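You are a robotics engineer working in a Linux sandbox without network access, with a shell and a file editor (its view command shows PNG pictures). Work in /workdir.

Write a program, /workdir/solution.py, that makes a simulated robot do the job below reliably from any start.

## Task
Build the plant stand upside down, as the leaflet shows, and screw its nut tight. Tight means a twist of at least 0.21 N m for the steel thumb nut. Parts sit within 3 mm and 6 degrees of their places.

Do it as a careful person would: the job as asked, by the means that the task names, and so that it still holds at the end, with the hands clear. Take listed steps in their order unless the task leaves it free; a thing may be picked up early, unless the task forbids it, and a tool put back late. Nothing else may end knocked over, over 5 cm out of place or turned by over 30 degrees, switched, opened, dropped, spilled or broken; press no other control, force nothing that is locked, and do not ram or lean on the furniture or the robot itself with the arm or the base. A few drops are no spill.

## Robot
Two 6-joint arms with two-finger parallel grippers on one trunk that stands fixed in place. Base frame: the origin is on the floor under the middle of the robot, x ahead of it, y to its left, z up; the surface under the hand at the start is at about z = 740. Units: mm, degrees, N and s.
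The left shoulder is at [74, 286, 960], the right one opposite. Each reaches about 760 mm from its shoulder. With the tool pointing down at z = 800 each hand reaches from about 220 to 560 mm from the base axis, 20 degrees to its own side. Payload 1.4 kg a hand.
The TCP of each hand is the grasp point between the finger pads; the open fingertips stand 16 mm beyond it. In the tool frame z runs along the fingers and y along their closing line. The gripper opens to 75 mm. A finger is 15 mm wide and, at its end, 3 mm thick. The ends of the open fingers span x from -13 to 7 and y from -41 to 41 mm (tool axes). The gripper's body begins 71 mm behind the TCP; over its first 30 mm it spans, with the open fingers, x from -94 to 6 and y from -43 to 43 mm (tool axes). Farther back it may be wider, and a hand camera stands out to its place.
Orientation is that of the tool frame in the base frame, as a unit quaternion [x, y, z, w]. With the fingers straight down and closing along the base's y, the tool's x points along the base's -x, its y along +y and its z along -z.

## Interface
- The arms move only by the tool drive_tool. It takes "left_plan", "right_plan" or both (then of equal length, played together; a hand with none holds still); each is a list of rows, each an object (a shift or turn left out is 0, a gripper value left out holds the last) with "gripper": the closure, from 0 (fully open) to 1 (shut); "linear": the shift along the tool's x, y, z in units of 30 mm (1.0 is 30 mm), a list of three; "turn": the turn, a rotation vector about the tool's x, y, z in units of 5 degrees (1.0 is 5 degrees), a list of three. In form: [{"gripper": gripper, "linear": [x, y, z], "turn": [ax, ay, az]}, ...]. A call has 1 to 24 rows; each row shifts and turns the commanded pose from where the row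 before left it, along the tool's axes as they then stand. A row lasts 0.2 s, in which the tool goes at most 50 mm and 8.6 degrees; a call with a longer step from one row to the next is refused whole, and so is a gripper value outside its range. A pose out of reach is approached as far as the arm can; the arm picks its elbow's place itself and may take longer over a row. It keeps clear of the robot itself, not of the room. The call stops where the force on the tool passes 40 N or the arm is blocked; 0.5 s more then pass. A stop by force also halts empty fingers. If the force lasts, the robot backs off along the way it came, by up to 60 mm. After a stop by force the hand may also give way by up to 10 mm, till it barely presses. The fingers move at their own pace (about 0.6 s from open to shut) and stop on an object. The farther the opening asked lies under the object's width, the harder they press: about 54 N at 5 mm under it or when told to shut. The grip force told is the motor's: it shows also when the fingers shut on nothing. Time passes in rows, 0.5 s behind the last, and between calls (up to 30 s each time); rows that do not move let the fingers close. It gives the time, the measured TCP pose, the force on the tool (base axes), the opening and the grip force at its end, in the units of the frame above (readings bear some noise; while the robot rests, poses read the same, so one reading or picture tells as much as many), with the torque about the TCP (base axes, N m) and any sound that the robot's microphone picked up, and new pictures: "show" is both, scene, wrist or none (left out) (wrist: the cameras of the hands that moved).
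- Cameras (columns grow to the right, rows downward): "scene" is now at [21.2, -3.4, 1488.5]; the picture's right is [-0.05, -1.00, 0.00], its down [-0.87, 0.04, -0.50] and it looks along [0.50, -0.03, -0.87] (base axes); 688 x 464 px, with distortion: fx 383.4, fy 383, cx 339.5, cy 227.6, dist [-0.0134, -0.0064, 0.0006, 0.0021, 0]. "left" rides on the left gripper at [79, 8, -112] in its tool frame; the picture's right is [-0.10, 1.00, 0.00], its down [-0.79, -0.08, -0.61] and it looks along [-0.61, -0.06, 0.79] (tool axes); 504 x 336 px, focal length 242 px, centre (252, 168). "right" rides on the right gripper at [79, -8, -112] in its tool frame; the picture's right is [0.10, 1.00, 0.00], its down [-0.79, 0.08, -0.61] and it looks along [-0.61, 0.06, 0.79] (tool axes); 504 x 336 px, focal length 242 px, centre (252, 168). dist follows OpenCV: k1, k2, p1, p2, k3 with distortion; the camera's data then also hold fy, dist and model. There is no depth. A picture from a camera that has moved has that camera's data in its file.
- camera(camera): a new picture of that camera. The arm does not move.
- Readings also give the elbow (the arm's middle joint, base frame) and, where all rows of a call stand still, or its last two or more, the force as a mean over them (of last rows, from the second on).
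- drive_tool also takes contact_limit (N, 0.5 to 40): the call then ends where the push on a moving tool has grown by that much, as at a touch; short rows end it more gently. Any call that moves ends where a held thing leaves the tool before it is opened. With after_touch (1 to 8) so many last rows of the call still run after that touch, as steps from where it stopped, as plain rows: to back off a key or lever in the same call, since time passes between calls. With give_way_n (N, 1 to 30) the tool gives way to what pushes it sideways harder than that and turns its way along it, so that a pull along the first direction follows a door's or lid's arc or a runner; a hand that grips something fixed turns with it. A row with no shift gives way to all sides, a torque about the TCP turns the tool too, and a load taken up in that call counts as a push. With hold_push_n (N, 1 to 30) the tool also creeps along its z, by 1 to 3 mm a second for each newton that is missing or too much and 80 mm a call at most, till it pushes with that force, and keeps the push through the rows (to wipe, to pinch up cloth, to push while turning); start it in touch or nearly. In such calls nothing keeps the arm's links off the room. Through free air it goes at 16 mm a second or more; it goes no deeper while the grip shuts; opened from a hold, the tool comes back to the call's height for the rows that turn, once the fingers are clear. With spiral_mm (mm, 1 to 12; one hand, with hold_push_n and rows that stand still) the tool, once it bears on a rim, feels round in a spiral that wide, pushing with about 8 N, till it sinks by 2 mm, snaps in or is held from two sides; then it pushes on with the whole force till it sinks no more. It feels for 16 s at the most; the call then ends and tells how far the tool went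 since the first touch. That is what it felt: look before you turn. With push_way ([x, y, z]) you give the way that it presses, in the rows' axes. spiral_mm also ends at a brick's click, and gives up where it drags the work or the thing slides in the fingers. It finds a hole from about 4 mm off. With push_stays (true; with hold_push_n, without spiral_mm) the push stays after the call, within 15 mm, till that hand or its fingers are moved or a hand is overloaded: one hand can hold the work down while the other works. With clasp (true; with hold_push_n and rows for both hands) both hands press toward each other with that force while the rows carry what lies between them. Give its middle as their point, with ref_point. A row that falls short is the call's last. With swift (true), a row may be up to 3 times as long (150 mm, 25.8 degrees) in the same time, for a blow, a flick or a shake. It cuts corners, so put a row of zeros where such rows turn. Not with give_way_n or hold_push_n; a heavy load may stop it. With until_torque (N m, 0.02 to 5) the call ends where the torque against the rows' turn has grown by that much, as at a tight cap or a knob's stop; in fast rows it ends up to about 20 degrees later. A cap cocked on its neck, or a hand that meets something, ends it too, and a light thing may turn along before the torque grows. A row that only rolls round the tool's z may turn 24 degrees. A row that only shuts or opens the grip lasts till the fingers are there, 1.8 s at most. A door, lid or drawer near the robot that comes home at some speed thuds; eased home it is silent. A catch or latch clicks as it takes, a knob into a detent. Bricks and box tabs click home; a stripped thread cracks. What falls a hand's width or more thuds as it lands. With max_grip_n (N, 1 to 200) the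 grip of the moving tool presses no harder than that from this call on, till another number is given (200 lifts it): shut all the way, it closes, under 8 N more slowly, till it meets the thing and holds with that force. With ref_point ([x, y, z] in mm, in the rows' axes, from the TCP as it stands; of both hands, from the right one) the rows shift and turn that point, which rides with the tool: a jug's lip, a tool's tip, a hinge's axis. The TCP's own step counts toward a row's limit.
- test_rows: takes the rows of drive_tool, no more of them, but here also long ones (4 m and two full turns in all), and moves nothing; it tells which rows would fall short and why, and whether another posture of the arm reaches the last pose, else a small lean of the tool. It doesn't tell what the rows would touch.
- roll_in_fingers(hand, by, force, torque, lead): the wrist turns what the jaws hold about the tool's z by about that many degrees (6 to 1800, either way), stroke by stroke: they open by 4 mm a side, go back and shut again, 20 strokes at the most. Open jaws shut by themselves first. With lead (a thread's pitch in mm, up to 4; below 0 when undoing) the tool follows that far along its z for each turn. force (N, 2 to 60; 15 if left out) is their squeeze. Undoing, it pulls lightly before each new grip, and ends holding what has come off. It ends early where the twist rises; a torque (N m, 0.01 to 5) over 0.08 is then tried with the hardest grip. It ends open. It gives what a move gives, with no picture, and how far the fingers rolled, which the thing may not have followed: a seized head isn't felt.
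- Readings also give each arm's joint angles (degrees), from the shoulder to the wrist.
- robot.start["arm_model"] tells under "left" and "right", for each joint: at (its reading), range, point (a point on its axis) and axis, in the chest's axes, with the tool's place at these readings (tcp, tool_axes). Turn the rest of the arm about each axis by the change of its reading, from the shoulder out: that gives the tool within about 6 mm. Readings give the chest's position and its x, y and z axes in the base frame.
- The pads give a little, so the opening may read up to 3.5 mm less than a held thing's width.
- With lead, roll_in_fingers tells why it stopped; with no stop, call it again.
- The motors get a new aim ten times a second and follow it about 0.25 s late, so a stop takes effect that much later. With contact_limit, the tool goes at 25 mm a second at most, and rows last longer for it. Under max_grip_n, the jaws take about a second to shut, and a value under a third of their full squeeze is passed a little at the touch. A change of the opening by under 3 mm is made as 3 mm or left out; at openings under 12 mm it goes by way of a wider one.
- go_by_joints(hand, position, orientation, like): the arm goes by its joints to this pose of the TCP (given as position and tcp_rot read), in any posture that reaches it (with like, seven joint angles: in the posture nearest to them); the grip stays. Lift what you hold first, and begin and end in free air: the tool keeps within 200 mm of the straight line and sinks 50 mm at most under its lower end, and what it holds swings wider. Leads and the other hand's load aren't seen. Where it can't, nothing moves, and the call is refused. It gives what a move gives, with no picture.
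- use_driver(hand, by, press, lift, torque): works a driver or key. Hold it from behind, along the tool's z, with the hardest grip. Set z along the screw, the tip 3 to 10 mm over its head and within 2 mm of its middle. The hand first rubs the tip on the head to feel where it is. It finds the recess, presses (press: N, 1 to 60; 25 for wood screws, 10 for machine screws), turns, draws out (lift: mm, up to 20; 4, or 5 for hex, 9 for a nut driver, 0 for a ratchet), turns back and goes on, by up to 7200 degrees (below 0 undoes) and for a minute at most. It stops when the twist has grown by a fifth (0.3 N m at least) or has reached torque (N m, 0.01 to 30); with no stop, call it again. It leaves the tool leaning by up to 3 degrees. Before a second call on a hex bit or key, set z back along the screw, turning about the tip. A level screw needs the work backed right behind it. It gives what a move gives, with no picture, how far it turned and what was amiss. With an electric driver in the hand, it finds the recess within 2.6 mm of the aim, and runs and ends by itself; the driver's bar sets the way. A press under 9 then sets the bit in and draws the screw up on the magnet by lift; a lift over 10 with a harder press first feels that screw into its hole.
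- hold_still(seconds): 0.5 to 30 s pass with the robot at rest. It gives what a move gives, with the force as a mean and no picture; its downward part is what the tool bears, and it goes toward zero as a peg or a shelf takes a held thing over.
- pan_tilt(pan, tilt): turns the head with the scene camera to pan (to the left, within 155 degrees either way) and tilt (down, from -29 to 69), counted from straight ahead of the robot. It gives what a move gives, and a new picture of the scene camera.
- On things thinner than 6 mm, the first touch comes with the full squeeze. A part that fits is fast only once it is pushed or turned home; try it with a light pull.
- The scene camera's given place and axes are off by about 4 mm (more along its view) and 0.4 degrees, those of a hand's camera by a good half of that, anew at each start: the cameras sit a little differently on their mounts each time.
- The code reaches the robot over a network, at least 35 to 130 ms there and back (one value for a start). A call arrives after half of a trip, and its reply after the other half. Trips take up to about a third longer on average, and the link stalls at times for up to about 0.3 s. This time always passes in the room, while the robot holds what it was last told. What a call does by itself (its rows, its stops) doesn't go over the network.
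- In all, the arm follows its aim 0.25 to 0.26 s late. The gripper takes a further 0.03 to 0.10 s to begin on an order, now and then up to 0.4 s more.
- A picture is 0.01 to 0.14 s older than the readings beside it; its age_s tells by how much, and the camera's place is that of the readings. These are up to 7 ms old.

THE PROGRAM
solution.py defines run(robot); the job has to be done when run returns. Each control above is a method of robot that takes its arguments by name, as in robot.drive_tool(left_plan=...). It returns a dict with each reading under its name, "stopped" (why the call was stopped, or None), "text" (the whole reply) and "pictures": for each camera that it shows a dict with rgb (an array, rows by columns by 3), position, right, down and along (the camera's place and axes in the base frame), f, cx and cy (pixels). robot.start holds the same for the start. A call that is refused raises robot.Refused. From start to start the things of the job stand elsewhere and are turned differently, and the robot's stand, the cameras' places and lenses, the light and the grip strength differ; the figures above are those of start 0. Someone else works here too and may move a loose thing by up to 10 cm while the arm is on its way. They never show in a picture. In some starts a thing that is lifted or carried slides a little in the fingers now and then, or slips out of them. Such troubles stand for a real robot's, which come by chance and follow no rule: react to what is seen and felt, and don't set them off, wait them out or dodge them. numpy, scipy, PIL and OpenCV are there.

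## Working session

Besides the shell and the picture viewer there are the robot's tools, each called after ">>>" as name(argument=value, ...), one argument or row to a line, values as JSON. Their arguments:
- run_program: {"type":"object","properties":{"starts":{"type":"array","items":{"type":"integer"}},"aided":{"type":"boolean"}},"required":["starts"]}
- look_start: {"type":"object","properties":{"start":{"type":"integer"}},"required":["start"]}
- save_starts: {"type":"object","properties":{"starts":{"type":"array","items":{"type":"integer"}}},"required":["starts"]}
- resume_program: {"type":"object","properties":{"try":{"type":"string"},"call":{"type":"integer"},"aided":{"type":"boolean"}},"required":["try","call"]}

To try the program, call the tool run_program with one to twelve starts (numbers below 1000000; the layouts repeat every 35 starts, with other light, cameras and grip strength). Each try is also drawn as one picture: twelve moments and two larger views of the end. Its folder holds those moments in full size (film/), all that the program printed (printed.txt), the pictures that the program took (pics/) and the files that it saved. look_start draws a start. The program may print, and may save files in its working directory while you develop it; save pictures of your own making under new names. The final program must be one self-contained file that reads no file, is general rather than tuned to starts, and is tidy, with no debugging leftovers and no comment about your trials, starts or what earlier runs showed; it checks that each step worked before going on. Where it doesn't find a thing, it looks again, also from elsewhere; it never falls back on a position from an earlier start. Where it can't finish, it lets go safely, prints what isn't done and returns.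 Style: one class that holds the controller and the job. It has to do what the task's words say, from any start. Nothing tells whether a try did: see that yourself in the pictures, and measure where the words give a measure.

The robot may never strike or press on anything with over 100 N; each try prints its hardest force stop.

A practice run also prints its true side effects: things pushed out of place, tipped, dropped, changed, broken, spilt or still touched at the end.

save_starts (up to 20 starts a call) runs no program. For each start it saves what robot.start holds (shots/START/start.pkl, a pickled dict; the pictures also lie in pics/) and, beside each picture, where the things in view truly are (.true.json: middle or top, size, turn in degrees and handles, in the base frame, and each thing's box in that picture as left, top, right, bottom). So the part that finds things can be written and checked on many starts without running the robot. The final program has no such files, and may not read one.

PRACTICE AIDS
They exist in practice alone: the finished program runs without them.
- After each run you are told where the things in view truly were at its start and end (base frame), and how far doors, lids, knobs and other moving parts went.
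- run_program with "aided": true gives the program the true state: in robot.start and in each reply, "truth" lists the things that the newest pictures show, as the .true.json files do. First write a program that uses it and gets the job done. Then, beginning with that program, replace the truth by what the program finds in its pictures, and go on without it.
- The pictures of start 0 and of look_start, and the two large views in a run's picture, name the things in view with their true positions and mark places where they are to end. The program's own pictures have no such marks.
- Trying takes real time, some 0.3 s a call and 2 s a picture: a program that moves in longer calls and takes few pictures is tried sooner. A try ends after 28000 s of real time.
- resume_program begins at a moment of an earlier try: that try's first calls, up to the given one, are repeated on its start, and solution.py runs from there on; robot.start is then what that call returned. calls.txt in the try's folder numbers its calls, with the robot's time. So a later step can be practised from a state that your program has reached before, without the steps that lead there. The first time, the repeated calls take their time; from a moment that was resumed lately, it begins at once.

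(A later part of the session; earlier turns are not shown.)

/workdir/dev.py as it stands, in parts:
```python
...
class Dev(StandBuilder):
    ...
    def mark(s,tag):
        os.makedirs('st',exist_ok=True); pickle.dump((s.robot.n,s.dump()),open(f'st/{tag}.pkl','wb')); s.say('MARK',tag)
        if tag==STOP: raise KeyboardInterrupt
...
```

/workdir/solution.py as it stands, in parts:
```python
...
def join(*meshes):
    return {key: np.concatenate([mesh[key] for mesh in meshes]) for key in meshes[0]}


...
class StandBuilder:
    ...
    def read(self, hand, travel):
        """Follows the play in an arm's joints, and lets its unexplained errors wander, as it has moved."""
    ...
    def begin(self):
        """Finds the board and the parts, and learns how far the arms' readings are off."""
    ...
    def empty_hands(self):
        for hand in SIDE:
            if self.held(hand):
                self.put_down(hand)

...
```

```bash
cd /workdir; cat p/80_job.py
```

```text
    # ------------------------------------------------------------ finding the parts

    def loose(self):
        return [name for name in PARTS if name not in self.fitted and self.parent.get(name, 'board') == 'board']

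    def survey(self):
        """Looks over the table with the scene camera, and searches for the parts that are not where expected."""
        for hand in SIDE:
            self.park(hand)
        picture = self.look('scene')
        for name in self.loose():
            if name not in self.local or name in self.missed:
                self.find(picture, name)

    def begin(self):
        """Finds the board and the parts, and learns how far the arms' readings are off."""
        picture = self.note('scene', self.reply['pictures']['scene'])
        for pan in (0, -45, 45, None):
            if self.find_board(picture):
                break
            if pan is None:
                raise RuntimeError('the board is not found')
            picture = self.note('scene', self.robot.pan_tilt(pan=pan, tilt=58)['pictures']['scene'])
        self.find(picture, 'top')
        for hand in SIDE:
            self.park(hand)
        x, y, _ = apply(self.pose('board'), (0, 70, 0))
        reply = self.robot.pan_tilt(pan=float(np.degrees(np.arctan2(y, x))), tilt=60)
        self.covariance[self.slot['scene', 'mount'], self.slot['scene', 'mount']] += spread(1, 0.15)
        picture = self.note('scene', reply['pictures']['scene'])
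        if not self.find_board(picture):
            raise RuntimeError('the board is not made out')
        for name in self.loose():
            self.find(picture, name)
        for hand in SIDE:
            self.calibrate(hand)
        for name in self.loose():
            if name not in self.local or name in self.missed:
                self.locate(name)

    def calibrate(self, hand):
        """Looks at the board from three sides, so that the filter learns an arm's errors."""
        targets = apply(self.pose('board'), [(20, 170 * SIDE[hand], 20)])
        ahead = (targets[0] - shoulder(hand)[:3, 3]) * [1, 1, 0]
        for aside, height, reach in ((0, 60, 400), (-60, 45, 350), (60, 45, 350)):
            wanted = apply(rz(aside), unit(ahead)) * np.cos(np.radians(height)) - UP * np.sin(np.radians(height))
            if self.go_and_see(hand, targets, [reach, reach + 50], [height - 10, height, height + 10],
                               lambda sights: 6 * np.linalg.norm(sights - wanted, axis=1)):
                self.look(hand)
        if self.doubt(hand) > 10:
            raise RuntimeError(f'the {hand} camera does not make out the board')
        self.park(hand)

    def close_look(self, point, reach, cost, leave_out=()):
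        """A picture of a point from about this far, by the nearest free hand that can take one. Else None."""
        targets = point + np.array([(0, 0, 0)] * 4 + [(1, 0, 0), (0, 1, 0), (-1, 0, 0), (0, -1, 0)]) * reach / 5
        for hand in sorted(self.free_hands(), key=lambda hand: np.linalg.norm(point - shoulder(hand)[:3, 3])):
            if not self.held(OTHER[hand]):
                self.park(OTHER[hand])
            if self.opening(hand) < 60:
                self.grip(hand, FULL_OPENING)
            if self.go_and_see(hand, targets, [reach, reach + 40, reach + 90], range(20, 71, 10),
                               lambda sights: cost(sights) + self.rng.uniform(0, 0.3, len(sights))):
                return self.look(hand, leave_out)
        return None

    def middle(self, name):
        return apply(self.pose(name), MIDDLE[kind_of(name)])

    def lies_flat(self, name):
        """Whether a part stands upright or upside down on the board, away from its edges."""
        local = self.local[name]
        inside = (np.abs(apply(local, MIDDLE[kind_of(name)])[:2]) < [140, 380]).all()
        return inside and abs(wrap(tilt(local), 180)) < 3 and abs(apply(local, SKIN[kind_of(name)])[:, 2].min()) < 2

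    def examine(self, name):
        """Finds a part anew from close by, where it is expected: from two sides unless it lies flat."""
        reach = 300 if name == 'top' else 210
        if self.parent[name] == 'rack':
            self.close_look(self.middle(name), reach, lambda sights: 2 * sights[:, 2])
            return name in self.seen
        first = self.close_look(self.middle(name), reach, lambda sights: 2 * sights[:, 2], self.riders(name))
        if first is None or not self.find(first, name):
            return False
        if self.lies_flat(name):
            return True
        sight = unit(self.middle(name) - self.eye(first['camera'])[:3, 3])
        second = self.close_look(self.middle(name), reach, lambda sights: 6 * np.abs(sights @ sight - 0.6), self.riders(name))
        return second is None or self.find(second, name, first)

    def locate(self, name):
        """Makes sure from close by how a part lies. If it is not there, searches the whole table for it.

        False if it is not found; then it is not reckoned with any more.
        """
        self.false_leads = []
        for spot in [None] * 3 + [(0, 380), (-60, 130), (60, -100), (0, -400), (-120, 500), (130, 500), (60, 100), None]:
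            if name in self.local and (name not in self.missed or self.parent[name] == 'rack'):
                if self.examine(name):
                    return True
                for hand in SIDE:
                    self.failed[hand].append(self.pose(hand))
                self.attach(name, 'board')
                self.missed.add(name)
                self.false_leads.append(apply(self.local[name], MIDDLE[kind_of(name)]))
            if spot is None:
                self.survey()
            else:
                picture = self.close_look(apply(self.pose('board'), (*spot, 0)), 360, lambda sights: 2 * sights[:, 2])
                if picture:
                    self.find(picture, name)
        if name != 'top':
            for known in (self.parent, self.local):
                known.pop(name, None)
            self.missed.discard(name)
        return False

    def require(self, name):
        """Locates a part, and those near it that are not where they were."""
        if not self.locate(name):
            raise RuntimeError(f'the {name} is not found')
        for other in self.loose():
            if other in self.missed and np.linalg.norm(self.middle(other) - self.middle(name)) < 220:
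                self.locate(other)

    # ------------------------------------------------------------ taking and letting go

    def take(self, name, hand, grasp, width):
        """Grips a part. False if it is not where it was, or the fingers do not close on it."""
        kind = kind_of(name)
        self.make_room(hand, [backed_off(self.pose(name) @ grasp, mm) for mm in (0, 45)])
        if abs(self.opening(hand) - opening_for(kind, width)) > 4:
            self.grip(hand, opening_for(kind, width))
        if not self.reach(hand, backed_off(self.pose(name) @ grasp, 45)):
            self.failed[hand].append(self.pose(name) @ grasp)
            return False
        if self.parent[name] == 'board':
            self.loosen(name, (2.5, 2.5, 0), (0, 0, 2.5))
        self.look(hand)
        if name in self.missed:
            return False
        reached = self.line(hand, backed_off(self.pose(name) @ grasp, 14))
        self.look(hand)
        reached = reached and self.line(hand, self.pose(name) @ grasp, mm=5)
        if reached:
            self.settle(hand, self.pose(name) @ grasp, 1.3)
        else:
            self.failed[hand].append(self.pose(name) @ grasp)
        if not reached or abs(self.grip(hand, 0) - width + 1) > 3:
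            self.let_go(hand, width)
            self.missed.add(name)
            return False
        tool = self.pose(hand)
        self.attach(name, hand)
        self.loosen(name, (0.6, 2, 0.6), (1.5, 0.7, 1.5), tool)
        self.constrain(hand, name, grasp, (20, 0.3, 20), (3 if kind in ROUND else 0.5, 20, 3 if kind in ROUND else 0.5))
        self.width[hand] = self.opening(hand)
        return True

    def holding(self, hand):
        """Whether the fingers are still on what they took; None if they took nothing. A lost part counts as missed."""
        name = self.held(hand)
        if name and (abs(self.opening(hand) - self.width[hand]) > 2.5 or 'left the tool' in str(self.reply['stopped'])):
            self.attach(name, 'board')
            self.missed.add(name)
        return name and bool(self.held(hand))

    def let_go(self, hand, width):
        """Takes the strain out of an arm, opens its fingers and draws them back."""
        self.drive(hand, [self.joints[hand]], free=False)
        self.grip(hand, min(width + 14, FULL_OPENING))
        self.line(hand, backed_off(self.goal(hand), 45))

    def measure_held(self, hand, *cameras):
        """Measures a held part anew, since it may have slid in the fingers."""
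        self.loosen(self.held(hand), (0.7, 0.15, 0.7), (0.3, 1.0, 0.3), self.pose(hand))
        for camera in cameras:
            self.look(camera)

    def jolt(self):
        """Allows for the stand and its loose-fitting parts having been nudged."""
        self.loosen('top', (1, 1, 0), (0, 0, 0.8))
        for name in self.fitted:
            self.loosen(name, (0.15, 0.15, 0), (0.1, 0.1, 0.5))

    def fetch(self, name, choice):
        """Takes a part in a chosen way, if it is not held yet, and lifts it. False if it is not held then."""
        _, hand, grasp, width, _ = choice
        if self.held(hand) != name and self.take(name, hand, grasp, width):
            self.line(hand, shift(z=50) @ self.goal(hand), mm=8)
            if self.holding(hand):
                self.measure_held(hand, hand)
                self.mark(f'{name}_held')
        return self.held(hand) == name

    def set_down(self, hand, target):
        """Lowers what a hand holds onto the board, and lets it go."""
        name = self.held(hand)
        down = between(self.goal(hand), shift(z=-1) @ target @ inv(self.local[name]), 3, 4)
        self.follow(hand, np.r_[down, [down[-1]] * 3], free=False,
                    push=np.r_[np.zeros(len(down)), 0.3, 0.6, 0.9] * self.load(hand)[0])
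        if self.holding(hand):
            self.put(name, 'board', inv(self.pose('board')) @ target, spread((3, 3, 0.3), (0.25, 0.25, 3)))
        self.let_go(hand, max(self.width[hand], 20))
        self.look(hand)

    def move_part(self, name, target):
        """Sets a part down at a target."""
        choice = self.choose(name, way_down(target))
        if choice and self.fetch(name, choice):
            hand = choice[1]
            if self.reach(hand, shift(z=40) @ target @ inv(self.local[name])) and self.holding(hand):
                self.measure_held(hand, hand)
                self.line(hand, shift(z=12) @ target @ inv(self.local[name]))
                self.set_down(hand, target)

    def put_down(self, hand):
        """Gets rid of what a hand holds, from as low as can be."""
        name = self.held(hand)
        target = self.choose_touchdown(name)
        if target is not None:
            self.move_part(name, target)
        if self.held(hand):
            self.attach(name, 'board')
            self.let_go(hand, self.width[hand])
        self.missed.add(name)

    def shove(self, name):
        """Pushes a part that cannot be grasped a little way with the fingertips. False if there is no way to."""
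        choice = self.choose_shove(name)
        if choice:
            hand, first, last = choice
            self.make_room(hand, [first, last])
            self.grip(hand, 12)
            if self.reach(hand, backed_off(first, 45)):
                if self.line(hand, first, mm=8):
                    self.line(hand, last, mm=6, free=False, contact_limit=15)
                self.line(hand, backed_off(self.goal(hand), 60))
            self.missed.add(name)
        return bool(choice)

    def move_stand(self, target):
        """Carries the stand by its rod, low over the board."""
        way = self.stand_way(target)
        choice = None if way is None else self.choose('top', way[None, ::max(len(way) // 4, 1)])
        if not choice:
            return
        _, hand, grasp, width, _ = choice
        self.make_room(hand, way[::2] @ grasp)
        if not self.take('top', hand, grasp, width):
            return
        grasp = inv(self.local['top'])
        self.follow(hand, [self.goal(hand)] * 3, free=False, push=np.array([0.7, 0.4, 0.1]) * self.load(hand)[0])
        self.line(hand, way[0] @ grasp)
        if self.holding(hand) and self.follow(hand, np.r_[way, way[-1:]] @ grasp):
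            self.line(hand, way[-1] @ grasp)
        if self.holding(hand):
            self.set_down(hand, self.pose('board') @ level(inv(self.pose('board')) @ self.pose('top')))
        else:
            self.let_go(hand, 20)

    # ------------------------------------------------------------ fitting

    def stand_lost(self):
        """Whether the stand was not where it should show."""
        return 'top' not in self.local or 'top' in self.missed and not self.seen & set(self.fitted)

    def offset(self, name, seat):
        """Where a part is, seen from its seat."""
        return (inv(self.pose(SEATS[kind_of(name)][0]) @ seat) @ self.pose(name))[:3, 3]

    def height(self, name, seat):
        return self.offset(name, seat)[2]

    def tool_over(self, name, seat, height, aside=(0, 0)):
        """The tool pose at which a held part is at a height over its seat."""
        return self.pose(SEATS[kind_of(name)][0]) @ seat @ shift(*aside, height) @ inv(self.local[name])

    def watch(self, name, seat, height):
        """Gives a second camera that sees how a held part meets the stand: if it can be, the other hand's from the side."""
        hand = self.parent[name]
        spot = self.pose(SEATS[kind_of(name)][0]) @ seat @ shift(z=height)
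        targets = apply(spot, WATCHED[kind_of(name)])
        own = unit((targets.mean(0) - self.eye(hand)[:3, 3]) * [1, 1, 0])
        seated = self.tool_over(name, seat, 0)
        needed = self.arm_room(hand, [self.tool_over(name, seat, height), seated, backed_off(seated, 45)])
        if self.opening(OTHER[hand]) < 70:
            self.grip(OTHER[hand], FULL_OPENING)
        past_fingers = 0.65 * (name == 'nut')
        if self.go_and_see(OTHER[hand], targets, [180, 210, 240, 280, 330], [5, 15, 25, 35, 45], lambda sights:
                           3 * (np.abs(sights @ own) - past_fingers) ** 2 + 3 * np.abs(sights[:, 2] + 0.35), needed):
            return OTHER[hand]
        self.park(OTHER[hand])
        return 'scene'

    def enter(self, name, seat, gate, watcher):
        """Leads a held part past the height at which it meets its hole or pins. False if it stays on the rim.

        Each dab that ends on the rim rules out the spots around it, and shows how far the arm drifts on its way
        down. The part is then rubbed round the spot where the hole is likeliest, and the next dab goes there.
        """
        hand = self.parent[name]
        spots = np.stack(grid(*[np.arange(-4, 4.1, 0.4)] * 2), -1)
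        apart = np.linalg.norm(spots[:, None] - spots, axis=2)
        outward = (0.5 * (name in LEGS), 0)
        odds = np.exp(-np.linalg.norm(spots - outward, axis=1) / 0.6)
        drifts = [np.zeros(2)]
        for dab in range(6):
            if dab % 2 == 0:
                if not self.line(hand, self.tool_over(name, seat, gate + 6, outward), mm=6):
                    return False
                self.measure_held(hand, hand, watcher)
            if not self.choose_seat(name, seat):
                return False
            aside = spots[np.argmax(np.exp(-apart ** 2 / 2) @ odds)] - np.mean(drifts, 0)
            heights = gate + np.array([5, 4, 2, 0, -2, -4, -4.5, -5])
            way = np.r_[between(self.goal(hand), self.tool_over(name, seat, heights[0], aside), 5, 2),
                        [self.tool_over(name, seat, z, aside) for z in heights[1:]]]
            arrived = self.follow(hand, way, free=False, push=np.r_[np.zeros(len(way) - 3), 0.5, 1, 1.5])
            rim = self.offset(name, seat)
            if not arrived or rim[2] > gate + 4 or np.linalg.norm(rim[:2]) > 6:
                return False
            drifts.append(rim[:2] - aside)
            odds *= 1 - 0.9 * np.exp(-(np.linalg.norm(spots - rim[:2], axis=1) / 1.3) ** 4)
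            if rim[2] > gate - 3:
                middle = spots[np.argmax(np.exp(-apart ** 2 / 2) @ odds)] - np.mean(drifts, 0)
                circle = middle + 3.2 * apply(rz(np.arange(0, 360, 45)), (1, 0, 0))[:, 0, :2]
                self.follow(hand, [self.tool_over(name, seat, rim[2] - 3, at) for at in [*circle, middle, middle]],
                            free=False, push=np.r_[np.ones(8), 2.5, 2.5])
            if self.height(name, seat) < gate - 3:
                return bool(self.holding(hand))
            self.jolt()
        return False

    def lower(self, name, seat, above):
        """Slides a held part down its rod, pins or slot till it stops, or to a height if that is above its seat.

        The hand pushes as hard as the part resists, and rocks it where it sticks.
        """
        hand = self.parent[name]
        push, step, stalls = 0.5, 8.0, 0
        for _ in range(30):
            before = self.height(name, seat)
            wanted = max(before - step, above or min(before, 0) - 1)
            heights = np.linspace(before, wanted, int(step / 5) + 3)[1:]
            rocking = rz(1.5 * stalls * np.sin(np.linspace(0, 2 * np.pi, len(heights))))
            self.follow(hand, [self.tool_over(name, seat @ rock, z) for rock, z in zip(rocking, heights)], free=False, push=push)
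            now = self.height(name, seat)
            stalls = stalls + 1 if before - now < 0.7 else 0
            if not self.holding(hand) or stalls > (0 if now < 1.2 else 4) or above and now < above + 2:
                return
            push = np.clip(push + 0.3 * (now - wanted) + bool(stalls), 2 if now < 4 else 0.5, 6)
            step = np.clip(1.5 * (before - now) + 3, 3 + 4 * bool(stalls), 24)

    def hover(self, name, seat):
        """Brings a held part over its seat, with room for it to slide in the fingers, and measures it there."""
        hand, depth = self.parent[name], SEATS[kind_of(name)][2]
        self.make_room(hand, [self.tool_over(name, seat, z) for z in (depth + 16, depth / 2, 0)])
        tools = np.array([self.tool_over(name, seat, depth + above) for above in (28, 22, 15)])
        if not self.reach(hand, tools[np.argmax(np.minimum(joint_room(self.joints_to(hand, tools)), 8))]):
            return False
        self.jolt()
        self.measure_held(hand, hand)
        return not self.stand_lost() and bool(self.choose_seat(name, seat))

    def fit_part(self, name, seat):
        """Leads a held part to a seat and lets it go there. If it does not go in, it is lifted clear again."""
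        hand, gate, depth = self.parent[name], GATES[kind_of(name)], SEATS[kind_of(name)][2]
        if not self.hover(name, seat):
            return
        if gate < depth - 1:
            self.line(hand, self.tool_over(name, seat, depth + 6))
            self.line(hand, self.tool_over(name, seat, gate + 20), mm=8)
        watcher = self.watch(name, seat, gate)
        self.measure_held(hand, watcher)
        self.mark(f'{name}_gate')
        entered = self.choose_seat(name, seat) and self.enter(name, seat, gate, watcher)
        if not self.bring_home(name, hand, seat, entered, [hand, watcher]) and watcher in SIDE:
            self.failed[watcher].append(self.pose(watcher))

    def bring_home(self, name, hand, seat, entered, cameras):
        """Slides a part that has entered as far down as its hand can, lets it go, and looks at it.

        False if it stays too high up for that; then it is lifted clear.
        """
        parent, _, depth = SEATS[kind_of(name)]
        place = entered and self.choose_seat(name, seat)
        if place:
            self.lower(name, seat, place[1])
        *aside, height = self.offset(name, seat)
        if height > LET_GO_BY[kind_of(name)] + 3 if self.held(hand) else np.hypot(*aside) > 5:
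            self.line(hand, shift(z=depth + 20 - height) @ self.pose(hand), mm=6)
            return False
        self.attach(name, parent)
        self.fitted.append(name)
        self.unsettled[name] = seat
        self.let_go(hand, self.width[hand])
        resting = seat @ shift(z=max(height, 0)) @ (LEG_SAG if name in LEGS else np.eye(4))
        self.put(name, parent, resting, spread((0.5, 0.5, 2), (0.7, 0.7, 1.5)))
        self.jolt()
        for camera in cameras:
            self.look(camera)
        return True

    def check_seat(self, name, tolerance):
        """Sees whether a part that was let go on the stand is home. If it stands higher, slides it on down."""
        seat = self.unsettled[name]
        for _ in range(3):
            if name in self.missed or np.sqrt(self.covariance[self.slot[name], self.slot[name]][2, 2]) > 0.8:
                self.jolt()
                self.close_look(self.middle(name), 220, lambda sights: -3 * sights[:, 2])
        self.say(name, 'seated at', self.offset(name, seat), name in self.missed)
        if name in self.missed:
            self.attach(name, 'board')
            self.fitted.remove(name)
            del self.unsettled[name]
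        elif self.height(name, seat) < tolerance:
            del self.unsettled[name]
        else:
            choice = self.choose(name, np.array([[self.pose(name), self.pose(self.parent[name]) @ seat]]))
            if choice and self.take(name, *choice[1:4]):
                self.fitted.remove(name)
                del self.unsettled[name]
                self.bring_home(name, choice[1], seat, True, [choice[1]])

    def prepare(self, name):
        """Sets the stand or a part elsewhere if that makes the part easier to fit. True if it can be fetched now."""
        if self.parent.get(name) not in [*SIDE, 'rack'] or self.parent[name] == 'rack' and name in self.missed:
            self.require(name)
        cost, stand_target = self.plan(name)
        if cost > EASY[kind_of(name)] + 5:
            rest = self.choose_rest(name, min(cost - 2, 30))
            if rest is not None:
                self.move_part(name, rest)
                return False
        if stand_target is not None:
            self.require('top')
            self.move_stand(stand_target)
        elif self.parent[name] in SIDE:
            self.put_down(self.parent[name])
            return False
        return not self.stand_lost()

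    def is_home(self, name):
        return name in self.fitted and name not in self.unsettled

    def add(self, name):
        """Fetches a part and fits it, till it is seen to be home."""
        self.failed = {hand: [] for hand in SIDE}
        in_vain = 0
        for attempt in range(14):
            if self.stand_lost():
                self.require('top')
            if name not in self.fitted:
                if not self.choose_seat(name) and self.prepare(name):
                    choice = self.choose(name, self.ways_in(name))
                    if choice:
                        self.fetch(name, choice)
                    elif self.parent[name] != 'board' or not self.shove(name):
                        in_vain += 1
                    if in_vain > 2:
                        raise RuntimeError(f'the {name} cannot be grasped where it lies')
                place = self.choose_seat(name)
                if place and not self.stand_lost():
                    self.fit_part(name, place[0])
            if name in self.unsettled:
                self.check_seat(name, min(1.6 + 0.3 * attempt, 2.5))
            if self.is_home(name):
                self.mark(f'{name}_done')
                return
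        raise RuntimeError(f'the {name} does not go into its place')

    def add_all(self, names):
        """Fits the parts of one step of the leaflet. A part that fails is tried once more after the others."""
        for name in names:
            if not self.is_home(name):
                try:
                    self.add(name)
                except RuntimeError as trouble:
                    self.say('PUT OFF', trouble)
                    self.empty_hands()
        for name in names:
            if not self.is_home(name):
                self.add(name)

    def empty_hands(self):
        for hand in SIDE:
            if self.held(hand):
                self.put_down(hand)

    def mark(self, tag):
        pass

    def build(self):
        """Does the job. Where it cannot, it frees its hands and tells what is left."""
        try:
            if 'board' not in self.local:
                self.begin()
                self.mark('begun')
            for names in (['cleat'], ['pillar'], LEGS, ['plate'], ['nut']):
                self.add_all(names)
            self.tighten()
            self.mark('tight')
        except (RuntimeError, self.robot.Refused) as trouble:
            left = [name for name in PARTS[1:] if not self.is_home(name)]
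            print(f'Stopped: {trouble}. Not fitted: {", ".join(left) or "nothing"}. The nut is not tight.')
            self.say('STOPPED', trouble)
            self.empty_hands()
        if 'board' in self.local:
            for hand in SIDE:
                self.park(hand)
```

```bash
cd /workdir; cat > final.py <<'EOF'
"""Builds the clean solution.py from p/."""
import glob,re,ast
s=''.join(open(f).read() for f in sorted(glob.glob('/workdir/p/[1-9]*.py')))
s=re.sub(r"^ *self\.(mark|say)\(.*\)\n","",s,flags=re.M)
def rep(a,b):
    global s
    assert s.count(a)==1,(a,s.count(a))
    s=s.replace(a,b)
rep("    def mark(self, tag):\n        pass\n\n","")
rep("            if 'board' not in self.local:\n                self.begin()\n","            self.begin()\n")
rep("                except RuntimeError as trouble:\n                    self.empty_hands()","                except RuntimeError:\n                    self.empty_hands()")
assert 'self.say' not in s and 'self.mark' not in s, [l for l in s.split('\n') if 'self.say' in l or 'self.mark' in l]
ast.parse(s); open('/workdir/solution.py','w').write(s)
print(len(s.split('\n')),'lines; longest',max(map(len,s.split('\n'))))
EOF
python final.py; grep -n "def say\|def mark\|print(" solution.py; cat dev.py; cat p/85_nut.py p/90_run.py
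```

```text
2474 lines; longest 136
2368:            print(f'Stopped: {trouble}. Not fitted: {", ".join(left) or "nothing"}. The nut is not tight.')
2470:        print(f'The stand is built, and its nut took a twist of {reached:.2f} N m.')

# ======== development wrapper
import os, pickle, time, traceback, sys
sys.path.insert(0,'/workdir')
np.set_printoptions(precision=1,suppress=True,linewidth=200)
LOG=open('log.txt','w',buffering=1)
class Counted:
    def __init__(s,robot): s.r=robot; s.start=robot.start; s.n=0; s.Refused=robot.Refused; s.clock=0
    def __getattr__(s,k):
        def f(**a):
            s.n+=1; r=getattr(s.r,k)(**a); s.clock=r.get('clock',s.clock)
            t=[l for l in r.get('text','').split('\n') if l and not any(l.startswith(p) for p in('clock','left_','right_','chest','head','right joints','left joints'))]
            if k!='camera' and t and t!=['every row is in reach']: LOG.write(f'   [{s.n}] {k}: {" | ".join(t)[:330]}\n')
            return r
        return f
def tw(T): return twist(T)*[1,1,1,57.3,57.3,57.3]
class Dev(StandBuilder):
    def say(s,*a): LOG.write(f'[{s.robot.n} {s.robot.clock:.0f}s] '+' '.join(str(x) for x in a)+'\n')
    def dump(s): return {k:v for k,v in s.__dict__.items() if k not in('robot','reply')}|{'reply':{k:v for k,v in s.reply.items() if k!='pictures'}}
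    def mark(s,tag):
        os.makedirs('st',exist_ok=True); pickle.dump((s.robot.n,s.dump()),open(f'st/{tag}.pkl','wb')); s.say('MARK',tag)
        if tag==STOP: raise KeyboardInterrupt
    def note(s,camera,picture):
        p=super().note(camera,picture); os.makedirs('pk',exist_ok=True)
        pickle.dump((s.dump(),p),open(f'pk/{s.robot.n:03d}.pkl','wb')); return p
    def fit(s,picture,name,*a):
        f=super().fit(picture,name,*a)
        if f and f['length']>=12: picture.setdefault('notes',[]).append(f"{'WIDE-' if a else ''}{name}:{f['support']:.2f}/{f['length']:.0f}/{f['surprise']:.0f}")
        return f
    def slid(s,p,name,e):
        notes=list(p.get('notes',[])); before=s.local[name]; r=super().slid(p,name,e); p['notes']=notes
        if r: s.say('SLID',name,p['camera'],tw(shift(z=-8)@s.local[name]@inv(before)@shift(z=8)))
        return r
    def shot(s,p,suffix=''):
        v=inv(s.eye(p['camera'])); im=cv2.resize((255*(p['rgb'][:,:,::-1]/255.)**.8).astype(np.uint8),None,fx=2,fy=2,interpolation=cv2.INTER_CUBIC)
        for n in s.local:
            for u,w in outline(p,MESH[kind_of(n)],v@s.pose(n),s.screen(p,[n]),4)['pixels']: cv2.circle(im,(int((u+.5)*32-8),int((w+.5)*32-8)),12,(0,0,255) if n in s.missed else (255,0,255),-1,cv2.LINE_AA,4)
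        os.makedirs('ov',exist_ok=True); cv2.imwrite(f'ov/{s.robot.n:03d}.jpg',im,[1,88])
    def take_in(s,p,leave_out=()):
        super().take_in(p,leave_out); s.shot(p); h=p['camera']
        s.say('look',h,f'doubt {s.doubt(h):.1f}' if h in SIDE else '',' '.join(p.pop('notes',[])),'MISSED '+','.join(s.missed) if s.missed else ''); return p
    def find(s,p,name,*a):
        ok=super().find(p,name,*a); s.shot(p)
        s.say('find',name,ok,*((s.pose(name)[:3,3],f'yaw {heading(s.pose(name)):.0f} tilt {tilt(s.pose(name)):.0f}') if ok else ()),' '.join(p.pop('notes',[]))); return ok
    def travel(s,h,T):
        ok=super().travel(h,T)
        if not ok: s.say('TRAVEL FAILED',h,T[:3,3])
        return ok
    def take(s,name,h,G,w):
        s.say('take',name,h,f'lean {180-tilt(G):.0f}',G[:3,3]); ok=super().take(name,h,G,w); s.say(' took',ok,f'gap {s.opening(h)}',tw(inv(G)@inv(s.local[name])) if ok else ''); return ok
    def move_stand(s,T):
        s.say('move stand',s.pose('top')[:3,3],f"{heading(s.pose('top')):.0f} ->",T[:3,3],f'{heading(T):.0f}'); super().move_stand(T); s.say(' stand at',s.pose('top')[:3,3],f"{heading(s.pose('top')):.0f}")
    def shove(s,n):
        s.say('shove',n,s.pose(n)[:3,3]); ok=super().shove(n); s.say(' shoved',ok); return ok
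    def put_down(s,h):
        s.say('put down',s.held(h)); super().put_down(h)
    def locate(s,n):
        ok=super().locate(n); s.say('locate',n,ok); return ok
    def move_part(s,n,T):
        s.say('move part',n,s.pose(n)[:3,3],'->',T[:3,3],T[:3,2]); super().move_part(n,T)
    def enter(s,name,seat,gate,*a):
        s.trace=(name,seat,gate); ok=super().enter(name,seat,gate,*a); s.say('enter',name,ok); return ok
    def drive(s,h,path,free=True,push=0.,**k):
        s.info=dict(free=free,push=np.ravel(push)[-1],load=s.load(h),trim=s.trim[h].copy()); return super().drive(h,path,free,push,**k)
    def let_go(s,*a): s.trace=None; return super().let_go(*a)
    def send(s,h,steps,**k):
        push=round(float(getattr(s,'info',{}).get('push',0)),1); ok=super().send(h,steps,**k); r=s.reply
        with open('sends.pkl','ab') as f: pickle.dump(dict(n=s.robot.n,hand=h,aim=s.aim[h],ok=ok,k=k,q=s.joints[h],want=s.wanted[h],way=s.way[h],F=r[h+'_ft_force'],M=r[h+'_ft_torque'],held=s.held(h),clock=r['clock'],gap=s.opening(h),info=s.__dict__.pop('info',None)),f)
        if getattr(s,'trace',None) and s.parent[s.trace[0]]==h:
            name,seat,gate=s.trace; at=inv(s.pose(SEATS[kind_of(name)][0])@seat@shift(z=gate))
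            s.say('   at',tw(at@s.pose(name)),'want',tw(at@s.goal(h)@s.local[name])[:3],'push',push)
        return ok
def run(robot):
    if RESUME:
        b=Dev(Counted(type('R',(),{'start':pickle.load(open('/workdir/shots/0/start.pkl','rb')),'Refused':0})()))
        n,d=pickle.load(open(RESUME,'rb')); b.__dict__.update(d); b.robot=Counted(robot); b.robot.n=n; b.trace=None
    else: b=Dev(Counted(robot))
    t=time.time()
    try: MAIN(b)
    except KeyboardInterrupt: pass
    except Exception: LOG.write(traceback.format_exc()); print(traceback.format_exc()[-500:])
    b.say('END',b.fitted); print('fitted',b.fitted,f'real {time.time()-t:.0f}s cpu {time.process_time():.0f}s')
def MAIN(b): b.build()

    # ------------------------------------------------------------ screwing

    def on_nut(self, bearings, lean):
        """Tool poses that hold the nut anywhere on its way down the thread."""
        return shift(*(self.pose('top') @ NUT_HOME)[:3, 3]) @ pinch(0, 4, bearings, lean)

    def choose_stroke(self):
        """The hand, the clockwise bearings and the lean of the longest stroke that can turn the nut."""
        best = (60, None)
        for hand in SIDE:
            x, y, _ = (self.pose('top') - shoulder(hand))[:3, 3]
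            bearings = np.degrees(np.arctan2(y, x)) + np.arange(120, -121, -8)
            points = hand_skin(hand, 44)
            around = self.obstacles(hand, ['plate', 'nut'], False)
            for lean in (15, 20, 25, 30):
                q = self.joints_to(hand, self.on_nut(bearings, lean))
                good = (joint_room(q) > 9) & (q[:, 2] > 45) & (self.clearance(hand, q, points, around) > 8)
                run = max((np.array(run)[good[run]] for run in np.split(np.arange(len(q)), np.flatnonzero(~good))), key=len)
                spare = max(len(run) - 21, 0)
                run = run[spare // 2:][:21]
                if 8 * len(run) - 2 * (lean - 15) > best[0]:
                    best = (8 * len(run) - 2 * (lean - 15), (hand, bearings[run], lean))
        return best[1]

    def follow_stand(self, cameras):
        """Measures the stand and its nut anew, after the stand may have been turned along."""
        self.jolt()
        self.loosen('top', (1, 1, 0), (0, 0, 2))
        self.loosen('nut', (0.1, 0.1, 0.6), (0.2, 0.2, 0))
        for camera in cameras:
            picture = self.snap(camera)
            if camera == cameras[0]:
                self.local['top'] = self.spun(picture, self.whole('top'), np.arange(-42, 9, 1.5), self.local['top'],
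                                              self.screen(picture, self.riders('top')))
            self.take_in(picture)

    def stroke(self, hand, tools, idle):
        """Turns the gripped nut through tool poses. Gives the twist that it took at the end, in N m.

        While the nut runs freely, the readings of the twist are added to idle: they are the joints' friction.
        From just above its home, the hand presses the stand onto the board so that it does not turn along.
        """
        high = self.height('nut', NUT_HOME) > 1.3
        at, push, twists = 0, 1.5, [0.0] * 3
        while at < len(tools) - 1 and np.mean(twists[-3:]) < TWIST and twists[-1] < 1.5 * TWIST:
            if twists[-1] > 0.17 or not high:
                push = 8 + 0.5 * max(sum(twist > 0.2 for twist in twists) - 4, 0)
            count = 5 if push < 2 else 2 if twists[-1] < 0.17 else 1
            part = tools[at + 1:at + 1 + count]
            at += count
            if not self.follow(hand, np.r_[part, [part[-1]] * 2], free=False, push=push):
                break
            reading = self.reply[hand + '_ft_torque'][2]
            twists.append(reading - np.median(idle))
            if push < 2:
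                idle.append(reading)
        self.drive(hand, [self.wanted[hand]] * 2, free=False, push=np.array([push / 2, 0]) * (not self.reply['stopped']))
        self.say('stroke', np.round(twists[3:], 2).tolist(), 'push', push, 'idle', np.median(idle))
        return np.mean(sorted(twists)[-3:])

    def tighten(self):
        """Screws the nut down, stroke by stroke, till it takes the twist that it should."""
        plan = self.choose_stroke()
        if plan is None:
            raise RuntimeError('the nut is out of reach for turning')
        hand, bearings, lean = plan
        middle = len(bearings) // 2
        tools = self.on_nut(bearings, lean)
        needed = self.arm_room(hand, np.r_[tools[::4], tools[-1:], backed_off(tools[middle:middle + 1], 30)])
        self.make_room(hand, tools[::4])
        self.grip(hand, 48)
        if not self.reach(hand, backed_off(tools[middle], 25)):
            raise RuntimeError('the nut is out of reach for turning')
        self.grip(OTHER[hand], FULL_OPENING)
        watching = self.go_and_see(OTHER[hand], apply(self.pose('nut'), [(0, 0, 0), (0, 0, -7)]), [200, 240, 280, 330],
                                   [5, 15, 25, 35], lambda sights: 3 * np.abs(sights[:, 2] + 0.2), needed)
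        cameras = [hand, OTHER[hand]][:1 + watching]
        self.follow_stand(cameras)
        self.line(hand, self.on_nut(bearings[middle], lean), mm=6)
        idle, reached = [0.1], 0.0
        for _ in range(45):
            tools = self.on_nut(bearings, lean)
            self.follow(hand, tools[np.argmin(angle_of(inv(tools) @ self.goal(hand)))::-1])
            self.follow_stand(cameras)
            tools = self.on_nut(bearings, lean)
            self.settle(hand, tools[0], 1.2)
            if abs(self.grip(hand, 0) - 28.6) < 2:
                reached = self.stroke(hand, tools, idle)
            self.drive(hand, [self.joints[hand]], free=False)
            self.grip(hand, 44)
            self.say('nut at', self.offset('nut', NUT_HOME), 'top', self.pose('top')[:3, 3], heading(self.pose('top')))
            tight = reached >= TWIST and self.height('nut', NUT_HOME) < 3
            if tight:
                break
        self.line(hand, backed_off(self.goal(hand), 20), mm=6)
        if not tight:
            raise RuntimeError('the nut does not come tight')
        print(f'The stand is built, and its nut took a twist of {reached:.2f} N m.')

def run(robot):
    StandBuilder(robot).build()
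```

```bash
cd /workdir; cp -r p p_038; cp solution.py clean_038.py; df -h /workdir | tail -1
```

```text
/dev/vda        252G   14G   68G  17% /
```

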